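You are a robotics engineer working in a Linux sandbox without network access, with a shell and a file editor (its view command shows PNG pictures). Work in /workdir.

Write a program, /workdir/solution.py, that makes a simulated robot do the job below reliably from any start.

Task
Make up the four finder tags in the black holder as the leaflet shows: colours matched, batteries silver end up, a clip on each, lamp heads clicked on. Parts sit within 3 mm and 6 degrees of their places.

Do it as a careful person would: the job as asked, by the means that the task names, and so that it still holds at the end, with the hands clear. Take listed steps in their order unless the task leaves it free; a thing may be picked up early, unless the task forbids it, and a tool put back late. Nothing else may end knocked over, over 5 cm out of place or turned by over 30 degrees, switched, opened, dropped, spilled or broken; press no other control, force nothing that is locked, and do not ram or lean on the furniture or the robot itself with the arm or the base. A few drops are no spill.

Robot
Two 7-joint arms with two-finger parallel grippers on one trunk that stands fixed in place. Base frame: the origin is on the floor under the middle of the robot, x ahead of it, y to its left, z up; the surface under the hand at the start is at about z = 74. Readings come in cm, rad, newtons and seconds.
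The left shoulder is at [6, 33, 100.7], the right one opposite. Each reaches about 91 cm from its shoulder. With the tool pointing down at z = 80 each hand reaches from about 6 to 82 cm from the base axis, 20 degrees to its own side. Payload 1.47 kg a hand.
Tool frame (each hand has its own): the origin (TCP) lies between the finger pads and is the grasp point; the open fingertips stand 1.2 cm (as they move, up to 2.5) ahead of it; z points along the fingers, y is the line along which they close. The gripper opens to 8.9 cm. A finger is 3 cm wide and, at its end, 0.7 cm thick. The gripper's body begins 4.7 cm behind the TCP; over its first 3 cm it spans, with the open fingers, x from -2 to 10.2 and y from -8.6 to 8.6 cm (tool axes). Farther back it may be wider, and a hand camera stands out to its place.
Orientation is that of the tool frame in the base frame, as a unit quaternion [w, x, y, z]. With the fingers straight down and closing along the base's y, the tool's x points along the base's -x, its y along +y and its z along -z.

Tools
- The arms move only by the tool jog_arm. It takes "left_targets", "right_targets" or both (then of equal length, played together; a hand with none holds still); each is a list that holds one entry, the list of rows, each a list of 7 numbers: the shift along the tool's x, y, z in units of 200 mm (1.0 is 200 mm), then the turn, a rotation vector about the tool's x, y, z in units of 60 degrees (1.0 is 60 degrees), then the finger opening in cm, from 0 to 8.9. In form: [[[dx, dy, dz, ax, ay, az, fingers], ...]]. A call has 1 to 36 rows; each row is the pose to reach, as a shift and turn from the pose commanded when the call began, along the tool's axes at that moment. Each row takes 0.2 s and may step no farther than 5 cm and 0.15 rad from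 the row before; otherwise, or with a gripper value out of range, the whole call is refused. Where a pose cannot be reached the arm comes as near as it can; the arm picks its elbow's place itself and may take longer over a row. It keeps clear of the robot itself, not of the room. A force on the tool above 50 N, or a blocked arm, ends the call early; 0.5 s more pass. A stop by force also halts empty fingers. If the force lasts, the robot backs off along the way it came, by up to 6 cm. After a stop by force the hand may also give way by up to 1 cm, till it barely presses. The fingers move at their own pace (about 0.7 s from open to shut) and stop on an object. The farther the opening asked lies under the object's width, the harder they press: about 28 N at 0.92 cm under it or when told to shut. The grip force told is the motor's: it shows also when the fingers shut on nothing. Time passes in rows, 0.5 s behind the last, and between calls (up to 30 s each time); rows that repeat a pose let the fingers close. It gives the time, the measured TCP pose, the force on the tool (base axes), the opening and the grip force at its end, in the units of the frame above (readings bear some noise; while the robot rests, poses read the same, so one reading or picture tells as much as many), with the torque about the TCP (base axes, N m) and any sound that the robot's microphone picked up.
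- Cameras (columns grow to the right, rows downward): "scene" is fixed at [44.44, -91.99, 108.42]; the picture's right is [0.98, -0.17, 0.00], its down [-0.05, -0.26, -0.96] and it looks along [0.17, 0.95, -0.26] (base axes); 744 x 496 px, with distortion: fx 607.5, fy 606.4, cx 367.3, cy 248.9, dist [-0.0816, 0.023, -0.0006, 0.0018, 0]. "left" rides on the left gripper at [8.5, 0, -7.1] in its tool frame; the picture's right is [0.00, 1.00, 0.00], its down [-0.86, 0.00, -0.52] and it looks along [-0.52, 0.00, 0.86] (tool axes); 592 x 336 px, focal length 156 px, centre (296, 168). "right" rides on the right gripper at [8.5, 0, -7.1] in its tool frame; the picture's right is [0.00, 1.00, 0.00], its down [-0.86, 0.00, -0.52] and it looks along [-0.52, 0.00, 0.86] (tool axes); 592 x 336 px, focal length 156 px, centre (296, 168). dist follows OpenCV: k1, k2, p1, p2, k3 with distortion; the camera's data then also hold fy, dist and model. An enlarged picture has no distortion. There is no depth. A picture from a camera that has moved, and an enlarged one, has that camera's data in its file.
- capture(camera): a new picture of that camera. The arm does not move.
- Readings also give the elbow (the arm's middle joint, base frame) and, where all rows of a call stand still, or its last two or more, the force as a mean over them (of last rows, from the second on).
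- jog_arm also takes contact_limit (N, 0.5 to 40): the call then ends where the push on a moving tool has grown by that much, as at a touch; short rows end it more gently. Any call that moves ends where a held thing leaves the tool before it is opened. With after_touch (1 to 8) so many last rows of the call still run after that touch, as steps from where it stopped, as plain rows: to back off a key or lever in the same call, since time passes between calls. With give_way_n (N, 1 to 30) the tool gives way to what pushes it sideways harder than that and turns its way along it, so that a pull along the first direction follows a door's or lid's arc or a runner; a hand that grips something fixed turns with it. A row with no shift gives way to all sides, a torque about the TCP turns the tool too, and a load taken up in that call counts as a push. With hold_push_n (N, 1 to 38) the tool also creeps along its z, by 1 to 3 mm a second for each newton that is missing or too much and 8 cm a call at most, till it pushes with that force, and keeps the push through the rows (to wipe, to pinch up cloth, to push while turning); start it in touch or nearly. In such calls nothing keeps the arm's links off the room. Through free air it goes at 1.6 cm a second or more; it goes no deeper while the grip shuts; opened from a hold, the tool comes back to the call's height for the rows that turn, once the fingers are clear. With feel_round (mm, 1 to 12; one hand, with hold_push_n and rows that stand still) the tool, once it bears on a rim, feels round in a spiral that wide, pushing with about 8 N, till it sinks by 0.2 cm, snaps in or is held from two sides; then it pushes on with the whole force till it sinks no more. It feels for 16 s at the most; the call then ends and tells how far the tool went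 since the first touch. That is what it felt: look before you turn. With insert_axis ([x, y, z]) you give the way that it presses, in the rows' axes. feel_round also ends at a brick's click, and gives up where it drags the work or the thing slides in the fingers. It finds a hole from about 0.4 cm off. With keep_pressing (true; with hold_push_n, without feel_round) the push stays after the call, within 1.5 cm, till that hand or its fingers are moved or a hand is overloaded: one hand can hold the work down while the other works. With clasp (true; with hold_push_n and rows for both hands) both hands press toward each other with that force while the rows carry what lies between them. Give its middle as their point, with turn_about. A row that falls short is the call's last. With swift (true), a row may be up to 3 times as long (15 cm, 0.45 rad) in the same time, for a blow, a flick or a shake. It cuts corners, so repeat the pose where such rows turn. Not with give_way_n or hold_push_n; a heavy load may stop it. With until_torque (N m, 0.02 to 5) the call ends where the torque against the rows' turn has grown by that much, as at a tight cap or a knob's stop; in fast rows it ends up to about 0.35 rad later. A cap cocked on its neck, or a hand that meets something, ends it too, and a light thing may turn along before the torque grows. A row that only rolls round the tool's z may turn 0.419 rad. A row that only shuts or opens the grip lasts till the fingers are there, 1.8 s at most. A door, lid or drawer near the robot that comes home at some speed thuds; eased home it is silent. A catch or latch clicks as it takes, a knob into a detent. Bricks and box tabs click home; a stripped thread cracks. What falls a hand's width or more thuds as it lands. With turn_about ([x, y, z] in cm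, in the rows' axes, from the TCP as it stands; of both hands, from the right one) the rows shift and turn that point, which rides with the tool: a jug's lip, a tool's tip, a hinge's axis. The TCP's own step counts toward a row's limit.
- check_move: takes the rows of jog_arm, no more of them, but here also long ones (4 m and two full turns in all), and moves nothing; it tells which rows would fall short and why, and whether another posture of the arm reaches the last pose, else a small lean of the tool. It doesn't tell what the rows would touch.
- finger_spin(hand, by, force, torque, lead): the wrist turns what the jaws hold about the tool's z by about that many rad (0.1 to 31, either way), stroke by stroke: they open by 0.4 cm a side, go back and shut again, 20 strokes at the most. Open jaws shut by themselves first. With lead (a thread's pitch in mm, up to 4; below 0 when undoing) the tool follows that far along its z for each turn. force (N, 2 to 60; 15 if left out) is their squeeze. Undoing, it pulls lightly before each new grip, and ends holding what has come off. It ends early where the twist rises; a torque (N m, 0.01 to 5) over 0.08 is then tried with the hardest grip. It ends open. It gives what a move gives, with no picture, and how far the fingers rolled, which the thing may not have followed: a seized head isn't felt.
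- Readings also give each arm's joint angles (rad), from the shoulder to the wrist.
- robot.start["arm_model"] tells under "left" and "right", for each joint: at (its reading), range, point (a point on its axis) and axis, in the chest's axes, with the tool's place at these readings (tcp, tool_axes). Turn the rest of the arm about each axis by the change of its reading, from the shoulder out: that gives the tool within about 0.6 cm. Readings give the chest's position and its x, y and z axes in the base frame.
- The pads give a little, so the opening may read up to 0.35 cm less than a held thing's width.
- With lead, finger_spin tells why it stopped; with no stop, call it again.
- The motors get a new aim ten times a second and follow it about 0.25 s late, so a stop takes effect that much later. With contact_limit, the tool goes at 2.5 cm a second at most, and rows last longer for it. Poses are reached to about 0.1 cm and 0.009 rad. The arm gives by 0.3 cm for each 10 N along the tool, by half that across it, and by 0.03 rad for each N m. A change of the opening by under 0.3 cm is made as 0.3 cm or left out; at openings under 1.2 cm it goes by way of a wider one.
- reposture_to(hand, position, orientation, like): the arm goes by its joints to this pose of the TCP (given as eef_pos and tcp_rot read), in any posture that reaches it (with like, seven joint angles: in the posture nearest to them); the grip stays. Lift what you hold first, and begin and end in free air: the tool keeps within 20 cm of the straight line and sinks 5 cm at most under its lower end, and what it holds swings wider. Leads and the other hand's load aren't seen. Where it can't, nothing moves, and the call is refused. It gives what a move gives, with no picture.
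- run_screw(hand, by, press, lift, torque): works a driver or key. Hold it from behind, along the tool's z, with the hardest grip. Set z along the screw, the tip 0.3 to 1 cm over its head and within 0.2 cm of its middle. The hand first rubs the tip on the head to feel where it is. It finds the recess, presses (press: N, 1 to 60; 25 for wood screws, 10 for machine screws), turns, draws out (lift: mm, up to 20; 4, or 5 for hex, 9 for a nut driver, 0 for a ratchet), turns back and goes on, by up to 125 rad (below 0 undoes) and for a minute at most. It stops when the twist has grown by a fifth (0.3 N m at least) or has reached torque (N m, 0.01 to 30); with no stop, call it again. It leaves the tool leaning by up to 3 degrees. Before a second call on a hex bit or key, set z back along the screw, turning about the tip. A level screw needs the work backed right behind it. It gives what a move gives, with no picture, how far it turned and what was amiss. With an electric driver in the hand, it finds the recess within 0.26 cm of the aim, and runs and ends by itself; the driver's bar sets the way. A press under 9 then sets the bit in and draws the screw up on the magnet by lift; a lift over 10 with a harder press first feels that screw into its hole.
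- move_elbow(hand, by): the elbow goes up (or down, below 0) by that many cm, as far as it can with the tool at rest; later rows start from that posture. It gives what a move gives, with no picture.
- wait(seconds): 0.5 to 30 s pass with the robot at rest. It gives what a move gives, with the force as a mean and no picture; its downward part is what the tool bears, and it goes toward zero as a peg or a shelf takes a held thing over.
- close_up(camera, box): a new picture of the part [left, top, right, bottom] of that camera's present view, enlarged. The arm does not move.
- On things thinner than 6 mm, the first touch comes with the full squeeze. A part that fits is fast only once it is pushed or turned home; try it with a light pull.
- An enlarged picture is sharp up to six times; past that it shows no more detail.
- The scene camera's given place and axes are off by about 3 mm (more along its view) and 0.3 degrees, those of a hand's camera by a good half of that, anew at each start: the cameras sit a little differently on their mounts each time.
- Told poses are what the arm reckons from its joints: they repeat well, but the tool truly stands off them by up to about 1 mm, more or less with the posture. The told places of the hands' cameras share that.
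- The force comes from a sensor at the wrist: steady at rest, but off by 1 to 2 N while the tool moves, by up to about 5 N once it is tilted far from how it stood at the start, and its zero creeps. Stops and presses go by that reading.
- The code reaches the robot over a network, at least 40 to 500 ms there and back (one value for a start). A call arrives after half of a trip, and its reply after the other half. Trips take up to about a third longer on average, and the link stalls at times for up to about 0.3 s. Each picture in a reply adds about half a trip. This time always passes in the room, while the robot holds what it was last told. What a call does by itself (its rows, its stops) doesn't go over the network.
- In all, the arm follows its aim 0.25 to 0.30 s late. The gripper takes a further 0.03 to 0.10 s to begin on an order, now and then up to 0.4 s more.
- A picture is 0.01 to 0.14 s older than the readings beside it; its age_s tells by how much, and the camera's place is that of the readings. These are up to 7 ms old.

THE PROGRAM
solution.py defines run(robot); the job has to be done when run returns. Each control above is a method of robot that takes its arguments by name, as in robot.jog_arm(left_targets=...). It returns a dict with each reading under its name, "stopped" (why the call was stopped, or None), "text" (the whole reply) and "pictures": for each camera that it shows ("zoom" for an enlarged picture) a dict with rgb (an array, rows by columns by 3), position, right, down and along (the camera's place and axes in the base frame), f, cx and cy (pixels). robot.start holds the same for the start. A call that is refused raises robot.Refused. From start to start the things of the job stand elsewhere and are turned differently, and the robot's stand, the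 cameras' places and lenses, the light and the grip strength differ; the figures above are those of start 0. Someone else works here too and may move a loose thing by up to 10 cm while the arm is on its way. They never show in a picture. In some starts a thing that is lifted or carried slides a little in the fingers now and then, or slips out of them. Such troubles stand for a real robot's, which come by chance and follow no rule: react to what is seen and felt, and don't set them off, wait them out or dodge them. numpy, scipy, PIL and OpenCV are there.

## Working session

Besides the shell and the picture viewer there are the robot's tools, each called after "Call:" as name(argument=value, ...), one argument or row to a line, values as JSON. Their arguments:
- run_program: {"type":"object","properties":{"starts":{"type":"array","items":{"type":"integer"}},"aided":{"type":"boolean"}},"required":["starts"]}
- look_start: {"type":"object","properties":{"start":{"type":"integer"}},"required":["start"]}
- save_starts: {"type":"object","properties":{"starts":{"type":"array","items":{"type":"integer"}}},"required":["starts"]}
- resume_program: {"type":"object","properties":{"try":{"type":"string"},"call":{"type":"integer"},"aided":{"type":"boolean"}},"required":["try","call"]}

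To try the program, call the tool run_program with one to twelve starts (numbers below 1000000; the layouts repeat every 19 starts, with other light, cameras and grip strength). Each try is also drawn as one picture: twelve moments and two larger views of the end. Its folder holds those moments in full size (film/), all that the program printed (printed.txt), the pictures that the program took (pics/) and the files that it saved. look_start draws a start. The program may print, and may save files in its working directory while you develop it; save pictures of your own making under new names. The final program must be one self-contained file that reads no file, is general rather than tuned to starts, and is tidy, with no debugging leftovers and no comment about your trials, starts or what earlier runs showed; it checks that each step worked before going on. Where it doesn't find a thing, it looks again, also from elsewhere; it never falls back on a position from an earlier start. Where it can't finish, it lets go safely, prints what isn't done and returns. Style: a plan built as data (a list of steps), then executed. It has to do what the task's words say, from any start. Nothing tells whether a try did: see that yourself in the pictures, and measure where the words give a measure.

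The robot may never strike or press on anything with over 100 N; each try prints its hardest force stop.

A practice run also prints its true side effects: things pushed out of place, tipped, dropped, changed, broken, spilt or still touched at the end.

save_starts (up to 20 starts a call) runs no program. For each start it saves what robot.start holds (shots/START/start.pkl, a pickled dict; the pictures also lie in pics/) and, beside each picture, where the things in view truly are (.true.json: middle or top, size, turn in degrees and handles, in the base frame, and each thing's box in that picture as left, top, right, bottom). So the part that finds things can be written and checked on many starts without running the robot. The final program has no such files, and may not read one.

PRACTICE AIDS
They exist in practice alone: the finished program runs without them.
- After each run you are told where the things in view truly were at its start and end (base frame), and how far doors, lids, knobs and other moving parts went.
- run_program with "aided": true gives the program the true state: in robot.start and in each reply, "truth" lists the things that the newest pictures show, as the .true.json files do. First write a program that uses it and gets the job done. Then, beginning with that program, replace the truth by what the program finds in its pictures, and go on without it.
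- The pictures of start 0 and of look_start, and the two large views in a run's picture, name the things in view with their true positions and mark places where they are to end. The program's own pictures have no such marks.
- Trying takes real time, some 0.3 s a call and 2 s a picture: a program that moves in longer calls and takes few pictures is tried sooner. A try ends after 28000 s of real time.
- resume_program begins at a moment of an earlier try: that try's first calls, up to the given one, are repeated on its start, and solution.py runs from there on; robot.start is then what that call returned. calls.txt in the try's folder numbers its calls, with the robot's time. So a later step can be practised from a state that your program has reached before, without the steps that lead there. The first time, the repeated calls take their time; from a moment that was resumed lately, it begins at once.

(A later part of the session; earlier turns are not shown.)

```bash
cd /workdir && cat src/a_head.py src/b_geometry.py src/c_things.py
```

```text
"""Make up the four finder tags in the black holder: barrel, battery, clip and lamp head.

Lengths are in cm, angles in rad, forces in N.  A pose is a 4 x 4 matrix.
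"""
import contextlib
import functools
import itertools
from collections import namedtuple

import cv2
import numpy as np
from scipy.spatial.transform import Rotation


# ---------------------------------------------------------------- poses

EX, EY, EZ = np.eye(3)
DEG = np.pi / 180


def unit(v):
    v = np.asarray(v, float)
    return v / np.maximum(np.linalg.norm(v, axis=-1, keepdims=True), 1e-12)


def turn(vector):
    """Rotation matrix of a rotation vector."""
    return cv2.Rodrigues(np.asarray(vector, float).reshape(3, 1))[0]


def turn_vector(matrix):
    return Rotation.from_matrix(matrix).as_rotvec()


def angle_between(a, b):
    return float(np.arccos(np.clip(unit(a) @ unit(b), -1, 1)))


def pose(position=(0, 0, 0), rotation=None):
    t = np.eye(4)
    t[:3, 3] = position
    if rotation is not None:
        t[:3, :3] = rotation
    return t


def inverse(t):
    return pose(-t[:3, :3].T @ t[:3, 3], t[:3, :3].T)


def apply(t, points):
    return np.asarray(points, float) @ t[:3, :3].T + t[:3, 3]


def shifted(t, shift):
    return pose(t[:3, 3] + shift, t[:3, :3])


def turned_about(t, point, vector):
    r = turn(vector)
    return pose(point + r @ (t[:3, 3] - point), r @ t[:3, :3])


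def frame(z, x=EX):
    """Rotation whose z axis is z and whose x axis is as near to x as can be."""
    z = unit(z)
    y = np.cross(z, x)
    y = unit(y if np.linalg.norm(y) > 1e-6 else np.cross(z, np.roll(x, 1)))
    return np.column_stack([np.cross(y, z), y, z])


def heading(angle):
    return np.array([np.cos(angle), np.sin(angle), 0.0])


def gap(a, b):
    """Distance and angle between two poses."""
    cosine = (np.trace(a[:3, :3].T @ b[:3, :3]) - 1) / 2
    return float(np.linalg.norm(a[:3, 3] - b[:3, 3])), float(np.arccos(np.clip(cosine, -1, 1)))


def between(a, b, share):
    step = turn_vector(a[:3, :3].T @ b[:3, :3])
    return pose(a[:3, 3] + share * (b[:3, 3] - a[:3, 3]), a[:3, :3] @ turn(share * step))


# ---------------------------------------------------------------- solids

def line_samples(a, b, spacing):
    count = max(2, int(np.linalg.norm(b - a) / spacing + 0.37))
    return a + np.outer((np.arange(count) + 0.5) / count, b - a), np.tile(unit(b - a), (count, 1))


def circle_samples(centre, radius, spacing):
    count = max(12, int(2 * np.pi * radius / spacing + 0.37))
    angles = (np.arange(count) + 0.5) * 2 * np.pi / count
    outward = np.column_stack([np.cos(angles), np.sin(angles), np.zeros(count)])
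    return centre + radius * outward, np.cross(EZ, outward)


def joined(pieces):
    return tuple(np.concatenate(column) for column in zip(*pieces))


class Lathe:
    """A solid of revolution about z.  The profile runs anticlockwise in (radius, z).

    rims names the corners that show as circles, walls the stretches that show as outlines.
    """

    def __init__(self, profile, rims=(), walls=(), at=(0, 0, 0)):
        self.at = np.array(at, float)
        self.a = np.array(profile, float)
        self.b = np.roll(self.a, -1, axis=0)
        self.rims, self.walls = rims, walls

    def edges(self, eye, spacing):
        pieces = [circle_samples(self.at + self.a[i, 1] * EZ, self.a[i, 0], spacing) for i in self.rims]
        eye = eye - self.at
        for i in self.walls:
            (r0, z0), (r1, z1) = self.a[i], self.b[i]
            cosine = (r0 + (r1 - r0) / (z1 - z0) * (eye[2] - z0)) / max(np.hypot(*eye[:2]), 1e-6)
            if abs(cosine) < 1:
                for side in (-1, 1):
                    out = heading(np.arctan2(eye[1], eye[0]) + side * np.arccos(cosine))
                    ends = [self.at + (r + 0.002) * out + z * EZ for r, z in (self.a[i], self.b[i])]
                    pieces.append(line_samples(*ends, spacing))
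        return pieces

    def hit(self, eye, rays):
        """How far along each ray the solid is first met."""
        o = eye - self.at
        (r0, z0), (r1, z1) = self.a.T, self.b.T
        flat = np.abs(z1 - z0) < 1e-6
        dx, dy, dz = (rays[:, k:k + 1] for k in range(3))
        with np.errstate(all="ignore"):
            t = (z0[flat] - o[2]) / dz
            r = np.hypot(o[0] + t * dx, o[1] + t * dy)
            found = [np.where(((r - r0[flat]) * (r - r1[flat]) < 0) & (t > 0), t, np.inf)]
            r0, z0, r1, z1 = r0[~flat], z0[~flat], r1[~flat], z1[~flat]
            slope = (r1 - r0) / (z1 - z0)
            at_eye = r0 + slope * (o[2] - z0)
            qa = dx ** 2 + dy ** 2 - (slope * dz) ** 2
            qb = o[0] * dx + o[1] * dy - at_eye * slope * dz
            root = np.sqrt(qb ** 2 - qa * (o[0] ** 2 + o[1] ** 2 - at_eye ** 2))
            for t in ((-qb - root) / qa, (-qb + root) / qa):
                z = o[2] + t * dz
                found.append(np.where(((z - z0) * (z - z1) < 0) & (t > 0), t, np.inf))
        return np.hstack(found).min(axis=1)

    def corners(self):
        return np.vstack([circle_samples(self.at + z * EZ, r, 0.5)[0] for r, z in self.a])

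    def surface(self, spacing):
        rings = []
        for a, b in zip(self.a, self.b):
            if a[0] or b[0]:
                for share in np.linspace(0, 1, int(np.linalg.norm(b - a) / spacing) + 1, endpoint=False):
                    r, z = a + share * (b - a)
                    rings.append(circle_samples(self.at + z * EZ, r, spacing)[0])
        return np.vstack(rings)


class Block:
    """A box between two corners.  It shows its edges unless plain."""

    def __init__(self, low, high, plain=False):
        self.low, self.high = np.minimum(low, high).astype(float), np.maximum(low, high).astype(float)
        self.plain = plain

    def corners(self):
        return np.array(list(itertools.product(*zip(self.low, self.high))))

    def edges(self, eye, spacing):
        c = self.corners()
        pairs = [(i, i | bit) for i in range(8) for bit in (1, 2, 4) if not i & bit]
        return [] if self.plain else [line_samples(c[i], c[j], spacing) for i, j in pairs]

    def hit(self, eye, rays):
        with np.errstate(all="ignore"):
            t0, t1 = (self.low - eye) / rays, (self.high - eye) / rays
        near, far = np.minimum(t0, t1).max(axis=1), np.maximum(t0, t1).min(axis=1)
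        return np.where((near < far) & (near > 0), near, np.inf)

    def surface(self, spacing):
        axes = [np.linspace(a, b, int((b - a) / spacing) + 2) for a, b in zip(self.low, self.high)]
        grid = np.stack(np.meshgrid(*axes), axis=-1).reshape(-1, 3)
        return grid[np.any((grid == self.low) | (grid == self.high), axis=1)]


class Shape:
    """Solids, and marks on them: circles (centre, radius) and lines (from, to).

    probes are (paint, points) inside the shape, margins (paint, points) just outside it.
    """

    def __init__(self, solids, circles=(), lines=(), probes=(), margins=(), spacing=0.15):
        self.solids, self.probes, self.margins, self.spacing = solids, probes, margins, spacing
        self.marks = [circle_samples(np.array(c, float), r, spacing) for c, r in circles]
        self.marks += [line_samples(np.array(a, float), np.array(b, float), spacing) for a, b in lines]

    def points(self):
        return np.vstack([solid.surface(0.2) for solid in self.solids])

    def middle(self):
        return (self.points.min(axis=0) + self.points.max(axis=0)) / 2

    def radius(self):
        return np.linalg.norm(self.points - self.middle, axis=1).max()

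    def hit(self, eye, rays):
        return np.min([solid.hit(eye, rays) for solid in self.solids], axis=0)

    def edges(self, eye):
        """Points and directions of the edges that the eye sees, in the shape's frame."""
        pieces = [piece for solid in self.solids for piece in solid.edges(eye, self.spacing)]
        slack = np.concatenate([np.full(len(p), 0.04) for p, _ in pieces]
                               + [np.full(len(p), 0.4) for p, _ in self.marks])
        points, directions = joined(pieces + self.marks)
        distance = np.linalg.norm(points - eye, axis=1)
        seen = self.hit(eye, (points - eye) / distance[:, None]) > distance - slack
        return points[seen], directions[seen]


# ---------------------------------------------------------------- the things of the job

START_LEVEL = 74.0
COLOURS = ("red", "yellow", "green", "blue")
HOLE_PLACES = dict(zip(COLOURS, (9.3, 3.1, -3.1, -9.3)))
ROW_PLACES = (7.8, 2.6, -2.6, -7.8)
HOLDER_TOP, HOLE_FLOOR = 2.58, 0.6
RACK_TOP, RACK_FLOOR = 1.83, 0.5
BARREL_SHOULDER, BARREL_TOP, BARREL_FLOOR = 5.0, 6.4, 2.8
BATTERY_TOP = 4.4
RING_HEIGHT = 0.71
HEAD_TOP = 4.25


def rings(radius, heights, count):
    return np.array([radius * heading(2 * np.pi * (k + 0.5 * i) / count) + z * EZ
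                     for i, z in enumerate(heights) for k in range(count)])


def lattice(xs, ys, zs):
    return np.array(list(itertools.product(xs, ys, zs)), float)


def outline(corners):
    return list(zip(corners, corners[1:] + corners[:1]))


HOLDER = Shape(
    [Block((-3.39, -12.14, 0), (3.39, 12.14, HOLDER_TOP))]
    + [Block((-1.2, side * 12.14, 0), (1.2, side * 14.41, 0.25)) for side in (-1, 1)],
    circles=[((0, y, HOLDER_TOP), 1.29) for y in HOLE_PLACES.values()],
    lines=[line for y in HOLE_PLACES.values() for line in outline(
        [(x, y + dy, HOLDER_TOP + 0.02) for x, dy in ((-3.108, -1.4), (-2.005, -1.4), (-2.005, 1.4), (-3.108, 1.4))])],
    probes=[(colour, lattice([-2.55], y + np.linspace(-1, 1, 5), [HOLDER_TOP])) for colour, y in HOLE_PLACES.items()]
    + [("dark", lattice([-1, 2.8], np.linspace(-11.5, 11.5, 8), [HOLDER_TOP]))],
    spacing=0.3)

RACK = Shape(
    [Block((-1.774, -9.78, 0), (1.774, 9.78, RACK_TOP))],
    circles=[((0, y, RACK_TOP), 0.694) for y in ROW_PLACES],
    probes=[("wood", lattice([-1.3, 1.3], np.linspace(-9.4, 9.4, 12), [RACK_TOP])),
            ("dark", lattice([0], ROW_PLACES, [RACK_TOP, RACK_TOP + 0.5]))],
    margins=[("wood", lattice([-2.6, 2.6], np.linspace(-9, 9, 5), [RACK_TOP])),
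             ("wood", lattice([-1, 0, 1], [-10.6, 10.6], [RACK_TOP]))],
    spacing=0.3)

PEG_BOARD = Shape(
    [Block((-2.18, -9.78, 0), (2.18, 9.78, 0.55))]
    + [Lathe([(0, 0.55), (1.025, 0.55), (1.025, 3.5), (0.82, 3.5), (0.82, 4.1), (0.65, 4.3), (0, 4.3)],
             rims=(2, 5), walls=(1, 3), at=(0, y, 0)) for y in ROW_PLACES],
    probes=[("wood", lattice([-1.7, 1.7], np.linspace(-9.4, 9.4, 12), [0.55])),
            ("wood", lattice([0], ROW_PLACES, [2.0, 3.0, 4.0]))],
    margins=[("wood", lattice([-3.0, 3.0], np.linspace(-9, 9, 5), [0.55])),
             ("wood", lattice([-1, 0, 1], [-10.6, 10.6], [0.55]))],
    spacing=0.3)

BARREL = Shape(
    [Lathe([(0, 0), (1.0, 0), (1.09, 0.1), (1.09, BARREL_SHOULDER), (0.89, BARREL_SHOULDER), (0.89, 6.3),
            (0.82, BARREL_TOP), (0.645, BARREL_TOP), (0.56, 6.2), (0.56, BARREL_FLOOR), (0, BARREL_FLOOR)],
           rims=(2, 3, 6, 7), walls=(2, 4))],
    probes=[("own", rings(0.75, np.linspace(0.3, 4.7, 7), 5)), ("own", rings(0.72, [5.4, 6.1], 5))],
    margins=[("own", rings(1.8, [0.3, 5.0], 8)), ("own", lattice([0], [0], [-0.9, 7.5]))])

BATTERY = Shape(
    [Lathe([(0, 0), (0.5, 0), (0.5, 2.92), (0.5, 4.25), (0.18, 4.25), (0.18, BATTERY_TOP), (0, BATTERY_TOP)],
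           rims=(1, 2, 3), walls=(1, 2))],
    probes=[("dark", rings(0.25, np.linspace(0.3, 2.6, 6), 3)), ("silver", rings(0.25, [3.3, 3.75, 3.95, 4.15], 3))],
    margins=[("dark", rings(1.2, [0.5, 2.2], 6)), ("dark", lattice([0], [0], [-0.7, 5.0]))],
    spacing=0.1)

CLIP = Shape(
    [Lathe([(0.93, 0), (1.3, 0), (1.3, RING_HEIGHT), (0.93, RING_HEIGHT)], rims=(0, 1, 2, 3), walls=(1,)),
     Block((1.33, -0.485, RING_HEIGHT - 3.09), (1.58, 0.485, RING_HEIGHT))],
    probes=[("grey", rings(1.11, [0.2, 0.55], 12)),
            ("grey", lattice([1.45], [-0.25, 0.25], np.linspace(-2.2, 0.4, 8)))],
    margins=[("grey", rings(2.1, [0.35], 10)), ("grey", lattice([1.45], [-1.2, 1.2], [-2.0, -1.2]))],
    spacing=0.12)

HEAD = Shape(
    [Lathe([(0, 1.0), (0.986, 1.0), (0.986, 0), (1.276, 0), (1.276, 1.8), (1.218, 1.8), (1.218, 3.39),
            (0.946, 4.0), (0.45, HEAD_TOP), (0, HEAD_TOP)], rims=(2, 3, 4, 7), walls=(3, 5, 6))],
    probes=[("dark", rings(0.95, [0.25, 0.85, 1.45], 6)), ("own", rings(0.85, [2.2, 2.9, 3.6], 6))],
    margins=[("own", rings(2.0, [2.9], 8)), ("own", lattice([0], [0], [5.0])), ("dark", rings(2.0, [0.8], 8))])


def resting(shape, down):
    """The pose of a shape that lies on a level top at z = 0 with this direction of its own down."""
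    rotation = frame(-unit(down)).T
    lowest = (shape.points @ rotation.T)[:, 2].min()
    return pose(np.r_[-(rotation @ shape.middle)[:2], -lowest], rotation)


def headings(shape, rest, step):
    """A resting pose, turned to every heading that looks different."""
    if shape in (BARREL, BATTERY, HEAD) and abs(rest[2, 2]) > 0.999:
        return [rest]
    return [pose(rotation=turn(EZ * angle)) @ rest for angle in np.arange(0, 2 * np.pi, step)]


RESTS = {
    BARREL: [resting(BARREL, down) for down in (-EZ, -EX, EZ)],
    BATTERY: [resting(BATTERY, down) for down in (-EZ, -EX, EZ)],
    HEAD: [resting(HEAD, down) for down in ((-1, 0, 0.03), -EZ)],
    CLIP: [resting(CLIP, down)
           for down in ((-0.674, 0, -0.738), -EZ, (0.574, 0.819, 0), (0.574, -0.819, 0), EX, EZ)]}


class Thing:
    """Something on the table; at is its pose, or None while its place is not known.

    tag is the colour of the tag that a part is fitted to; sure says that it was looked at closely there.
    """

    def __init__(self, name, shape, colour=None, at=None):
        self.name, self.shape, self.colour, self.at = name, shape, colour, at
        self.last_seen = self.tag = None
        self.sure = self.doubted = self.clicked = False
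        self.asides = 0

    def paint(self, name):
        return self.colour if name == "own" else name

    @property
    def middle(self):
        return apply(self.at, self.shape.middle)

    @property
    def points(self):
        return apply(self.at, self.shape.points)


# ---------------------------------------------------------------- the hand

WIDEST = 8.9
PAD_HALF_WIDTH, PAD_LENGTH = 1.5, 3.8
MOUNT = pose((8.5, 0, -7.1), np.column_stack([(0, 1, 0), (-0.8563, 0, -0.5165), (-0.5165, 0, 0.8563)]))


def tip_reach(opening):
    """How far ahead of the TCP the fingertips stand: they swing forward as they close."""
    return np.sqrt(5.5 ** 2 - (3.5465 - (8.89 - opening) / 2) ** 2) - 3.004


@functools.lru_cache(maxsize=None)
def hand_shape(opening):
    tip, inner = tip_reach(opening), opening / 2
    knuckle = min(5.2 + 0.52 * opening, 8.6)
    finger = [(1.6, inner, inner + 0.72, 0, 4.2), (0.8, inner, inner + 1.4, 1.05, 4.2),
              (1.6, inner, inner + 1.9, 3.6, 6.0), (1.9, inner, inner + 3.6, 5.2, 7.5), (1.9, 0, knuckle, 6.4, 11.0)]
    solids = [Block((-x, side * y0, tip - near), (x, side * y1, tip - far), plain=True)
              for x, y0, y1, near, far in finger for side in (-1, 1)]
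    body = [((-2.3, -5.3, -4.4), (2.3, 5.3, -8)), ((-3.8, -5.3, -8), (3.8, 5.3, -15)),
            ((-5.4, -1.9, -7.8), (-3, 1.9, -12.2)), ((-4.2, -4.2, -15), (4.2, 4.2, -22)),
            ((-6, -12, -22), (12, 12, -29)), ((7.0, -1.5, -6.2), (10.6, 1.5, -9.8)), ((3.5, -1.0, -8.3), (8, 1.0, -12.5))]
    solids += [Block(low, high, plain=True) for low, high in body]
    return Shape(solids)


@functools.lru_cache(maxsize=None)
def hand_points(opening):
    """Points on the hand and wrist; they lie closest on the fingertips."""
    solids = hand_shape(opening).solids
    spacings = [0.3 if solid.high[2] > 0 else 0.8 if solid.high[2] > -15 else 1.8 for solid in solids]
    return np.vstack([solid.surface(spacing) for solid, spacing in zip(solids, spacings)]).astype(np.float32)


def finger_marks(opening):
    """The crisp edges of the fingertips, by which a hand's camera is calibrated."""
    tip, inner = tip_reach(opening), opening / 2
    lines = [((-1.1, inner, tip - 0.132), (1.1, inner, tip - 0.132)),
             ((-1.478, inner, tip - 0.5), (-1.478, inner, tip - 1.3)),
             ((1.552, inner + 0.7, tip - 0.35), (1.552, inner + 0.7, tip - 1.0)),
             ((1.4, inner + 0.3, tip - 0.035), (1.4, inner + 0.6, tip - 0.035))]
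    return Shape([Block((-2.3, -5.3, -4.4), (2.3, 5.3, -8), plain=True)], spacing=0.06,
                 lines=[np.multiply(line, (1, side, 1)) for line in lines for side in (-1, 1)])
```

```bash
cd /workdir && cat src/i_job.py src/h_hands.py
```

```text
# ---------------------------------------------------------------- the job

EASY, HARD = 5.0, 9.0
MOST_TWIST = 3.5 * DEG
ROUNDS = 16
Step = namedtuple("Step", "action kind colour patient", defaults=(None, None, True))


class Later(Exception):
    """A step is best left till others have made room."""


class Hopeless(Exception):
    """Trying a step again will not help."""


class Job(Hands):
    """The steps of the job.  An action does the next thing that its step needs, and tells whether it is done."""

    # ---- choosing what to take, and how

    def loose(self, kind, colour):
        """The parts that would do for a tag; the table is searched till there is one."""
        for shift in SURVEY_SHIFTS + (None,):
            parts = [part for part in self.parts if part.shape is kind.shape and part.at is not None
                     and not part.tag and part.colour in (None, colour)]
            if parts:
                return parts
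            if shift:
                self.survey(shift)
        raise Hopeless(f"no {kind.name} for the {colour} tag is to be seen")

    def choose(self, kind, colour, patient):
        """The next move for a step, and whether it fits the part or only puts one aside."""
        goal = self.release_pose(kind, colour)
        parts = sorted(self.loose(kind, colour), key=lambda part: gap(part.at, goal)[0] - 100 * part.sure)
        goals, best, options = spun(kind.shape, goal), None, {}
        for part in parts:
            options[part] = self.options(part, breadth=900 if patient else 4000)
            best = best_move(options[part], goals, self.terrain_round(part, goal), best.cost if best else np.inf) or best
            if best and best.cost < EASY:
                return best, True
        note("  not easy", best and best.cost, [len(o) and round(float(o[0].cost), 1) for o in options.values()])  #dev
        if patient:
            raise Later()
        limit, aside = best.cost - 4 if best else np.inf, None
        for part in parts:
            move = self.aside(part, options[part], limit, anyhow=not best)
            if move and (not best or self.cost_after(move, goal) < best.cost - 2):
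                limit, aside = move.cost, move
        if not (aside or best) or (aside or best).cost > HARD:
            aside = self.clear_round(parts, goal, best.cost if best else np.inf) or aside
        if not (aside or best):
            for part in parts:
                part.doubted = True
            raise Trouble(f"there is no way to take a {kind.name} for the {colour} tag")
        return (aside, False) if aside else (best, True)

    def aside(self, part, options, limit, anyhow):
        """The best move that lays a part down handily; if anyhow, at least turned part of the way or let go early."""
        ways = [(slice(2), 0.05), (slice(2), 0.8)] + [(slice(5), 0.8), (slice(5), 1.6)] * (part.shape is CLIP)
        for rests, height in ways[:None if anyhow else 1] if part.asides < 5 else ():
            move = best_move(options, self.free_places(part, rests, height), self.terrain(part), limit)
            if move:
                return move
        return None

    def cost_after(self, move, goal):
        """What it will cost to bring a part to its goal once a move has put it aside."""
        part = move.part
        index = best_setting(move.arm, move.grip.part, move.grip.width, move.goals, self.terrain(part))[1]
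        laid = Thing(part.name, part.shape, part.colour, move.goals[index])
        then = best_move(self.options(laid, part), spun(part.shape, goal), self.terrain_round(part, goal))
        return then.cost if then else np.inf

    def clear_round(self, parts, goal, limit):
        """A move that takes away a loose part which makes it cost as much as limit to fit one of these."""
        for part in parts:
            near = [other for other in self.parts if other.at is not None and other is not part and not other.tag
                    and other.shape is not BATTERY and np.linalg.norm(other.middle - part.middle) < 8]
            freed = self.options(part, *near) if near else []
            if freed and (np.isinf(limit) or
                          best_move(freed, spun(part.shape, goal), self.terrain_round(part, goal), limit - 3)):
                for other in sorted(near, key=lambda other: np.linalg.norm(other.middle - part.middle)):
                    move = self.aside(other, self.options(other), limit, anyhow=False)
                    if move:
                        return move
        return None

    # ---- checking

    def verify(self, part, view=None):
        """See that a fitted part sits as it should, and mend what can be mended in place."""
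        kind, colour = KINDS[part.shape], part.tag
        base, place = self.seat(kind, colour)
        part.at = home = base.at @ place
        part.sure, others = False, self.things(part)

        def is_home(quality, at):
            off = apply(at, part.shape.middle) - part.middle
            note("verify", part.name, quality, off, self.twist(at) / DEG if kind is CLIPS else "")  #dev
            return quality > 0.4 and np.hypot(*off[:2]) < 0.45 and abs(off[2]) < (0.9 if kind is BATTERIES else 0.45)

        spread = (0.15, 0.15, 0.2, 0.03, 0.03, 0.2)
        turns = [pose(rotation=turn(EZ * angle * DEG)) for angle in (range(-36, 37, 12) if kind is CLIPS else [0])]
        view = view or self.arm.view(box_round(part.middle, part.shape.radius + 1))
        quality, at = best_fit(part, [view], [home @ turned for turned in turns], spread, 0.2, others)
        if not is_home(quality, at):
            views = self.close_views(part.middle, part.shape.radius + 2, part, slants=(40, 30, 50, 15))
            starts = [shifted(home @ turned, up * EZ) for turned in turns for up in np.arange(0, kind.mouth + 0.8, 0.35)]
            quality, at = best_fit(part, views, starts, spread, 0.2, others)
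            if not is_home(quality, at):
                fault = f"the {part.name} does not sit in the {colour} tag"
                if any(other.clicked for other in self.parts if other.tag == colour):
                    raise Hopeless(fault)
                for other in self.parts:
                    if other is part or (kind is BARRELS and other.tag == colour):
                        self.lose(other)
                if quality > FAIR_FIT:
                    part.at, part.sure = at, True
                raise Trouble(fault)
        part.at = self.upright(at) if kind is BARRELS else at
        if kind is CLIPS and abs(self.twist(at)) > MOST_TWIST:
            self.straighten(part)
        elif kind is HEADS and not part.clicked:
            self.press_down(part)
        else:
            part.sure = True

    # ---- after trouble

    def recover(self):
        """Free the hand, and learn how things lie now."""
        if self.load:
            self.free_hand()
        for part in self.parts:
            doubted, part.doubted = part.doubted and part.at is not None, False
            if doubted and part.tag:
                self.verify(part)
            elif doubted:
                self.inspect(part)
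        self.find_lost()

    def free_hand(self):
        arm, (part, at, width) = self.arm, self.load
        arm.follow([arm.tool] * 2)
        if part.tag:
            self.let_go()
        elif self.holds():
            arm.go(shifted(arm.tool, 3 * EZ), pace=0.5, loosely=True)
            self.put_aside(self.free_places(part))
        else:
            fell, kind, self.load = arm.tool @ at, KINDS[part.shape], None
            arm.set_fingers(width + 0.8)
            arm.go(shifted(arm.tool, 4 * EZ), loosely=True)
            part.last_seen = fell[:3, 3]
            for colour in [part.colour] if part.colour else COLOURS:
                if self.ready(kind, colour) and not self.fitted(kind, colour) \
                        and np.linalg.norm((fell - self.release_pose(kind, colour))[:2, 3]) < 1.5:
                    part.tag = colour
                    self.verify(part)

    # ---- the actions

    def look_round(self, step):
        if self.holder.at is None:
            for arm in self.arms:
                self.park(arm)
            self.find_holder()
            self.ground = Ground(self.holder)
        self.survey()
        return True

    def ready(self, kind, colour):
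        """Whether a tag is ready for a part: a head shuts it for good, so all else must be there first."""
        before = {BARREL: [], HEAD: [BARRELS, BATTERIES, CLIPS]}.get(kind.shape, [BARRELS])
        return self.holder.at is not None and all(self.fitted(other, colour) for other in before)

    def fit(self, step):
        kind, colour = step.kind, step.colour
        if not self.ready(kind, colour):
            raise Hopeless(f"the {colour} tag is not ready for its {kind.name}")
        part = self.fitted(kind, colour)
        if part:
            self.verify(part)
            return part.sure
        move, fits = self.choose(kind, colour, step.patient)
        if move.part.shape is CLIP and not move.part.sure:
            self.inspect(move.part)
            return False
        note("MOVE", colour, move.part.name, move.arm.side, "fit" if fits else "aside", move.cost, move.tool, "lean", np.degrees(np.arctan2(move.grip.part[0, 2], -move.grip.part[2, 2])), move.slack, "spin", np.degrees(np.arcsin(move.grip.part[1, 0])))  #dev
        self.pick(move)
        if fits:
            self.insert(kind, colour)
        else:
            self.put_aside(move.goals)
        return False

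    def check(self, step):
        """Look at a tag that should be made up as far as a kind of part, and make good what it lacks."""
        kinds = list(KINDS.values())
        kinds = kinds[:kinds.index(step.kind) + 1]
        for kind in kinds:
            if not self.fitted(kind, step.colour):
                self.fit(Step(Job.fit, kind, step.colour, patient=False))
                return False
        shown = [self.fitted(kind, step.colour) for kind in kinds[-2:]]
        clip = self.fitted(CLIPS, step.colour)
        self.look_from(*self.viewpoint(clip.middle, 19.5, (40, 30, 50, 15), clip))
        view = self.arm.view(np.vstack([box_round(part.middle, part.shape.radius + 0.5) for part in shown]))
        for part in shown:
            self.verify(part, view)
            if not part.sure:
                return False
        return True

    def carry_out(self, step):
        for _ in range(ROUNDS):
            try:
                self.recover()
                if step.action(self, step):
                    return
            except (Trouble, self.robot.Refused) as trouble:
                note("TROUBLE", trouble)  #dev
                print(f"{str(trouble)[:110]}; trying again")
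        raise Hopeless("a step went wrong too often")

    def withdraw(self):
        """Put down what is still held, and take the hands away from the work."""
        with contextlib.suppress(Trouble, Hopeless, self.robot.Refused):
            if self.load:
                self.free_hand()
        with contextlib.suppress(Trouble, self.robot.Refused):
            if self.load:
                self.arm.nudge(-30 * EZ, 0.5, contact_limit=4)
                self.let_go()
            if self.arm:
                self.rise()
                self.park(self.arm)

    def report(self):
        lacking = [f"{kind.name} of the {colour} tag" for colour in COLOURS for kind in KINDS.values()
                   if not (self.fitted(kind, colour) and self.fitted(kind, colour).sure)]
        print("Not done: " + ", ".join(lacking) if lacking else "All four tags are made up.")


PLAN = ([Step(Job.look_round)]
        + [Step(Job.fit, kind, colour) for kind in (BARRELS, BATTERIES, CLIPS) for colour in COLOURS]
        + [Step(Job.check, CLIPS, colour) for colour in COLOURS]
        + [Step(Job.fit, HEADS, colour) for colour in COLOURS]
        + [Step(Job.check, HEADS, colour) for colour in COLOURS])


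def execute(job, plan):
    """Carry out the steps in order; one that is put off goes behind the others of its stage."""
    steps = list(plan)
    while steps:
        step = steps.pop(0)
        try:
            job.carry_out(step)
        except Later:
            stage = sum(other.action is step.action and other.kind is step.kind for other in steps)
            steps.insert(stage, step._replace(patient=False))
        except Hopeless as reason:
            note("HOPELESS", reason)  #dev
            print(reason)


def run(robot):
    job = Job(robot)
    DEV['job'] = job  #dev
    try:
        execute(job, PLAN)
    finally:
        job.withdraw()
        job.report()


# ---------------------------------------------------------------- taking and fitting parts

HOVER, SQUEEZE = 4.5, 0.95
SEATED = (0.15, 0.15, 0.06, 0.03, 0.03, 0.15)
PECKS = ((0, 0), (0, 0), (1, 0), (-1, 0), (0, 1), (0, -1), (2, 0), (-2, 0),
         (1, 1), (-1, -1), (1, -1), (-1, 1), (3, 0), (-3, 0))


class Hands(Bench):
    """What the hands do with a part."""

    def fitted(self, kind, colour):
        return next((part for part in self.parts if part.shape is kind.shape and part.tag == colour), None)

    def seat(self, kind, colour):
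        """The thing that takes a part, and the part's final pose in that thing's frame."""
        if kind is BARRELS:
            return self.holder, pose((0, HOLE_PLACES[colour], HOLE_FLOOR))
        barrel = self.fitted(BARRELS, colour)
        if kind is CLIPS:
            return barrel, pose(BARREL_SHOULDER * EZ, turn(EZ * np.pi))
        return barrel, pose((BARREL_FLOOR if kind is BATTERIES else BARREL_SHOULDER + RING_HEIGHT) * EZ)

    def release_pose(self, kind, colour):
        """Where a part is let go; a battery slides the last stretch down its barrel."""
        base, place = self.seat(kind, colour)
        return base.at @ (pose((BARREL_TOP - kind.mouth) * EZ) if kind is BATTERIES else place)

    def terrain_round(self, part, at, *without):
        """The terrain for a hand on a part at a pose; it stays outside what a clip or head slips over."""
        inner = [other for other in self.parts if other.tag and other.at is not None and other.shape is not CLIP
                 and part.shape in (CLIP, HEAD) and np.linalg.norm((other.at - at)[:2, 3]) < 0.8]
        return self.terrain(part, *inner, *without)

    def options(self, part, *without, breadth=4000):
        arms = {arm: 0.5 * (arm is not self.arm) for arm in self.arms}
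        return pick_options(part, self.terrain_round(part, part.at, *without), arms, breadth)

    # ---- taking

    def track(self, part, tool):
        """Check a part's pose from where the hand is; returns the tool pose that goes with it."""
        view = self.arm.view(box_round(part.middle, part.shape.radius + 0.6))
        quality, at = judge(part, [view], part.at, (0.3, 0.3, 0.06, 0.025, 0.025, 0.2), 0.2, self.things(part))
        note("track", part.name, quality, np.array(part.last), apply(at, part.shape.middle) - part.middle, gap(at, part.at)[1] / DEG)  #dev
        if quality < 0.4 or not same_pose(part.shape, at, part.at, 0.6, 12 * DEG):
            part.doubted = True
            raise Trouble(f"the {part.name} does not lie as it did")
        moved = at @ inverse(part.at) @ tool
        part.at = at
        return shifted(moved, max(tool[2, 3] - 0.03 - moved[2, 3], 0) * EZ)

    def pick(self, move):
        arm, part, width = move.arm, move.part, move.grip.width
        self.use(arm)
        arm.width = width + move.slack
        self.travel(shifted(move.tool, HOVER * EZ))
        self.review()
        tool = self.track(part, move.tool)
        arm.go(shifted(tool, (HOVER - 0.5) * EZ))
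        arm.follow(arm.line([shifted(tool, 0.6 * EZ)], 0.5) + arm.line_from(shifted(tool, 0.6 * EZ), [tool], 0.2),
                   contact_limit=6)
        if gap(arm.tool, tool)[0] > 0.3:
            part.doubted = True
            raise Trouble(f"the fingers met something beside the {part.name}")
        tool = self.track(part, tool)
        aside = (tool[:3, 3] - arm.tool[:3, 3]) @ tool[:3, 1]
        if abs(aside) > 0.06:
            arm.go(shifted(arm.tool, aside * tool[:3, 1]), pace=0.3)
        arm.set_fingers(width - SQUEEZE)
        held = inverse(arm.tool) @ part.at
        held = shifted(held, (apply(move.grip.part, part.shape.middle) - apply(held, part.shape.middle))[1] * EY)
        self.load, part.at, part.sure = Load(part, held, width), None, False
        if not width - 0.6 < arm.opening < width + 0.3:
            part.doubted = True
            self.let_go()
            raise Trouble(f"the fingers did not close on the {part.name} as they should")
        self.measure_load()

    def holds(self):
        return self.arm.opening > self.load.width - 0.6

    def load_box(self):
        part, at, _ = self.load
        return box_round(apply(self.arm.tool @ at, part.shape.middle), part.shape.radius + 0.5)

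    def measure_load(self, view=None, thorough=False):
        """Find how the held part sits in the fingers now; returns whether it was seen well."""
        part, at, width = self.load
        if not self.holds():
            raise Trouble(f"the {part.name} has slipped out of the fingers")
        view = view or self.arm.view(self.load_box())
        found = fit_held(part.shape, view, at, self.things(), thorough)
        note("load", part.name, found.support, found.count, apply(found.at, part.shape.middle) - apply(at, part.shape.middle), turn_vector(found.at[:3, :3] @ at[:3, :3].T) / DEG, held_truth(view, part, found.at))  #dev
        if found.support > 0.45:
            self.load = Load(part, found.at, width)
        return found.support > 0.45

    def let_go(self):
        """Open the fingers a little and go straight up."""
        arm, (part, at, width) = self.arm, self.load
        part.at, self.load = arm.tool @ at, None
        arm.set_fingers(max(width, arm.opening) + 0.8)
        arm.go(shifted(arm.tool, 1.5 * EZ), shifted(arm.tool, 5.5 * EZ), pace=1.2, loosely=True)

    # ---- putting aside

    def free_places(self, part, rests=slice(2), height=0.05):
        """Poses in which to let a part go over a free stretch of the table; its first two rests are the handy ones."""
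        ground = self.ground
        free = ground.bare & (ground.raster(self.things(part)) == 0)
        room = cv2.distanceTransform(free.astype(np.uint8), cv2.DIST_L2, 5)[::10, ::10] * CELL
        spots = ground.corner + np.dstack([*np.meshgrid(*map(np.arange, room.shape[::-1])), 0 * room])
        scores = np.minimum(room, 6) - 0.04 * np.linalg.norm(spots - apply(self.holder.at, (-18, 0, 0)), axis=2)
        handy = [at for rest in RESTS[part.shape][rests] for at in headings(part.shape, rest, 30 * DEG)
                 if at[0, 2] >= 0.45 * np.hypot(*at[:2, 2]) - 1e-6
                 and (part.shape is not CLIP or abs(at[2, 2]) < 0.99 or at[0, 0] < 0.1)]
        places = []
        for _ in range(3):
            spot = spots[np.unravel_index(scores.argmax(), scores.shape)]
            scores[np.linalg.norm(spots - spot, axis=2) < 9] = -9
            places += [spun(part.shape, shifted(at, spot + height * EZ), 30) for at in handy]
        return np.concatenate(places)

    def put_aside(self, goals):
        """Put the held part down at one of the goals, or let it go just over one if the fingers are in the way."""
        arm, part, terrain = self.arm, self.load.part, self.terrain()
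        for raised in (0, 0.3, 0.8, 1.6):
            cost, index = best_setting(arm, self.load.at, self.load.width, goals + pose(raised * EZ) - np.eye(4), terrain)
            if np.isfinite(cost):
                break
        else:
            raise Trouble(f"there is no way to put the {part.name} down")
        self.travel(shifted(goals[index] @ inverse(self.load.at), (2.5 + raised) * EZ))
        self.measure_load(thorough=True)
        tool = goals[index] @ inverse(self.load.at)
        lowest = apply(tool, hand_points(round(arm.opening, 1)))[:, 2].min()
        tool = shifted(tool, max(self.ground.level + 0.2 - lowest, 0) * EZ)
        arm.go(shifted(tool, 1.2 * EZ), pace=1.0)
        arm.follow(arm.line([tool], 0.15), contact_limit=4)
        part.asides += 1
        part.doubted = True
        self.let_go()

    # ---- fitting

    def stand_off(self, tool, base, mouth):
        """A tool pose near the given one that shows the base clearly, and the held part against the bare table."""
        part, at, width = self.load
        back = unit(np.cross(tool[:3, 1], EZ))
        poses = np.array([shifted(tool, up * EZ + away * back + side * tool[:3, 1])
                          for up, away, side in itertools.product((0, 3), (5, 0, -3, -6, -9), (0, -5, 5))])
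        poses[:, 2, 3] += np.maximum(self.terrain().lift(poses, self.carried()), 0)
        costs = self.arm.chain.solve(poses)[1] + 0.1 * np.linalg.norm(poses[:, :3, 3] - tool[:3, 3], axis=1)
        for k, at_tool in enumerate(poses):
            eye, load = (at_tool @ self.arm.mount)[:3, 3], Thing("load", part.shape, at=at_tool @ at)
            hand = Thing("hand", hand_shape(round(width, 1)), at=at_tool)
            edges = apply(base.at, base.shape.edges(apply(inverse(base.at), eye))[0])
            edges = edges[np.linalg.norm(edges - mouth, axis=1) < 4.5]
            costs[k] += 6 * (1 - unhidden(eye, edges, [hand, load] + in_the_way(eye, mouth, 3, self.things(base))).mean())
            rays = load.points[::17] - eye
            behind = eye + rays * ((self.ground.level - eye[2]) / np.minimum(rays[:, 2:], -0.1))
            bare = self.ground.bare[self.ground.cells(behind)] & unhidden(eye, behind, [self.holder])
            costs[k] += 2.5 * (1 - bare.mean())
        note("  stand off", poses[costs.argmin()][:3, 3] - tool[:3, 3], costs.min())  #dev
        return poses[costs.argmin()]

    def measure_base(self, base, view, least):
        """Find where the holder or a barrel stands, as this camera sees it from here; returns whether it does."""
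        part, at, _ = self.load
        others = self.things(base) + [Thing("load", part.shape, at=view.tool @ at)]
        found = fit_closely(base, view, SEATED[:3] + (0.002, 0.002, 0.003) if base is self.holder else SEATED, others)
        note("base", base.name, found.support, found.count, apply(found.at, base.shape.middle) - base.middle, found.at[:2, 2] / DEG)  #dev
        if found.support < least or found.count < 25:
            return False
        base.at = found.at if base is self.holder else self.upright(found.at)
        return True

    def upright(self, at):
        """A barrel's pose, turned about its axis so that it faces as the holder does."""
        return pose(at[:3, 3], frame(at[:3, 2], self.holder.at[:3, 0]))

    def best_spin(self, kind, colour):
        """How a held part is best turned about its axis when it is fitted."""
        part, at, width = self.load
        goal = self.release_pose(kind, colour)
        goals = spun(kind.shape, goal)
        cost, index = best_setting(self.arm, at, width, goals, self.terrain_round(part, goal))
        note("  setting", cost, index)  #dev
        if not np.isfinite(cost):
            raise Trouble(f"the {part.name} can't be fitted as it is held")
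        return inverse(goal) @ goals[index]

    def insert(self, kind, colour):
        """Bring the held part over its seat, feel it in and let go."""
        arm, part, base = self.arm, self.load.part, self.seat(kind, colour)[0]
        goal = self.release_pose(kind, colour) @ self.best_spin(kind, colour)
        mouth, clear = apply(goal, kind.mouth * EZ), kind.mouth + kind.overhang + 1
        self.travel(self.stand_off(shifted(goal @ inverse(self.load.at), clear * EZ), base, mouth))
        if not self.measure_load(thorough=True):
            raise Trouble(f"it is not clear how the {part.name} is held")
        if not self.measure_base(base, arm.view(box_round(mouth - 1.5 * EZ, 4.5 if kind is BARRELS else 3.2)), 0.45):
            base.doubted = True
            raise Trouble(f"the {base.name} is not where it was")
        spin = self.best_spin(kind, colour)
        goal = self.release_pose(kind, colour) @ spin
        tool = goal @ inverse(self.load.at)
        self.travel(shifted(tool, clear * goal[:3, 2]))
        if arm.follow(arm.line([shifted(tool, (kind.mouth + 0.4) * goal[:3, 2])], 0.2), contact_limit=4):
            arm.nudge(0.4 * goal[:3, 2])
        if not any(self.peck(kind, colour, spin, offset) for offset in PECKS):
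            raise Trouble(f"the {part.name} did not go home")
        part.tag = colour
        self.let_go()

    def peck(self, kind, colour, spin, offset):
        """Aim anew from just over the seat, and try it lightly; returns whether the part went home.

        offset is a trial shift along and across the line of sight, in units of the part's play.
        """
        arm, part = self.arm, self.load.part
        mouth = apply(self.release_pose(kind, colour), kind.mouth * EZ)
        view = arm.view(np.vstack([self.load_box(), box_round(mouth - EZ, 2.5)]))
        if not self.measure_load(view):
            raise Trouble(f"it is not clear how the {part.name} is held")
        self.measure_base(self.seat(kind, colour)[0], view, 0.6)
        goal = self.release_pose(kind, colour) @ spin
        axes = frame(goal[:3, 2], mouth - view.eye)
        axis, tool = axes[:, 2], shifted(goal @ inverse(self.load.at), kind.play * axes[:, :2] @ offset)

        def short():
            return (arm.tool - tool)[:3, 3] @ axis

        arm.align(shifted(tool, max(short(), kind.mouth + 0.3) * axis), axis)
        note("  start error", offset, (arm.tool - tool)[:3, 3] @ axes, gap(arm.tool, tool)[1] / DEG)  #dev
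        beyond = 0 if kind is BATTERIES else 0.35
        arm.nudge(-(short() + beyond) * axis, 0.1, contact_limit=kind.touch)
        note("  short", (arm.tool - tool)[:3, 3] @ axes)  #dev
        if 0.3 < short() < kind.mouth - 0.45:
            arm.nudge(-(short() + beyond) * axis, 0.1, contact_limit=10)
            note("  short after push", (arm.tool - tool)[:3, 3] @ axes)  #dev
        if not self.holds():
            raise Trouble(f"the {part.name} has slipped out of the fingers")
        if kind is HEADS and short() < 0.55:
            part.clicked = self.press(axis)
            note("  short after press", short(), part.clicked)  #dev
        if part.clicked or short() < (0.3 if kind is HEADS else 0.45):
            return True
        arm.nudge(max(kind.mouth + 0.35 - short(), 0.3) * axis, 0.2)
        return False

    def press(self, axis):
        """Push in ever harder steps till a head snaps home; returns whether it was heard to."""
        arm, start = self.arm, self.arm.tool
        arm.follow(arm.line([shifted(start, -1.2 * axis)], 0.2), contact_limit=9)
        for _ in range(8):
            if "snap" in arm.text or arm.force @ axis > 28 or gap(arm.tool, start)[0] > 0.8:
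                break
            arm.follow([shifted(arm.tool, -0.2 * axis)] * 2)
        return "snap" in arm.text

    # ---- mending

    def press_down(self, head):
        """Press a head home from above, with the shut fingertips."""
        arm, top = self.arm, apply(head.at, HEAD_TOP * EZ)
        tools = np.array([pose(top + (tip_reach(0) + 0.8) * EZ, frame(-EZ, heading(angle)))
                          for angle in np.arange(0, 360, 30) * DEG])
        costs = arm.chain.solve(tools)[1] + self.terrain().cost(tools, hand_points(0))
        if not np.isfinite(costs.min()):
            raise OutOfReach(f"the {head.name} can't be pressed from above")
        arm.width = 0
        self.travel(tools[costs.argmin()])
        arm.nudge(-1.6 * EZ, 0.15, contact_limit=3)
        head.clicked = self.press(EZ) or arm.force[2] > 25
        arm.go(shifted(arm.tool, 4 * EZ), pace=1.0, loosely=True)

    def twist(self, clip):
        """By how much a clip at this pose is turned from having its tail over the colour patch."""
        tail = -clip[:3, 0] @ self.holder.at[:3, :3]
        return np.arctan2(tail[1], tail[0])

    def straighten(self, clip):
        """Turn a fitted clip round its barrel's neck."""
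        moves = [move for move in self.options(clip) if move.grip.part[2, 2] < -0.6]
        if not moves:
            raise OutOfReach("a clip can't be straightened")
        self.pick(moves[0])
        arm = self.arm
        held = arm.tool @ self.load.at
        arm.follow(arm.line([turned_about(arm.aim, held[:3, 3], -self.twist(held) * EZ)], 0.3), contact_limit=15)
        self.let_go()
```

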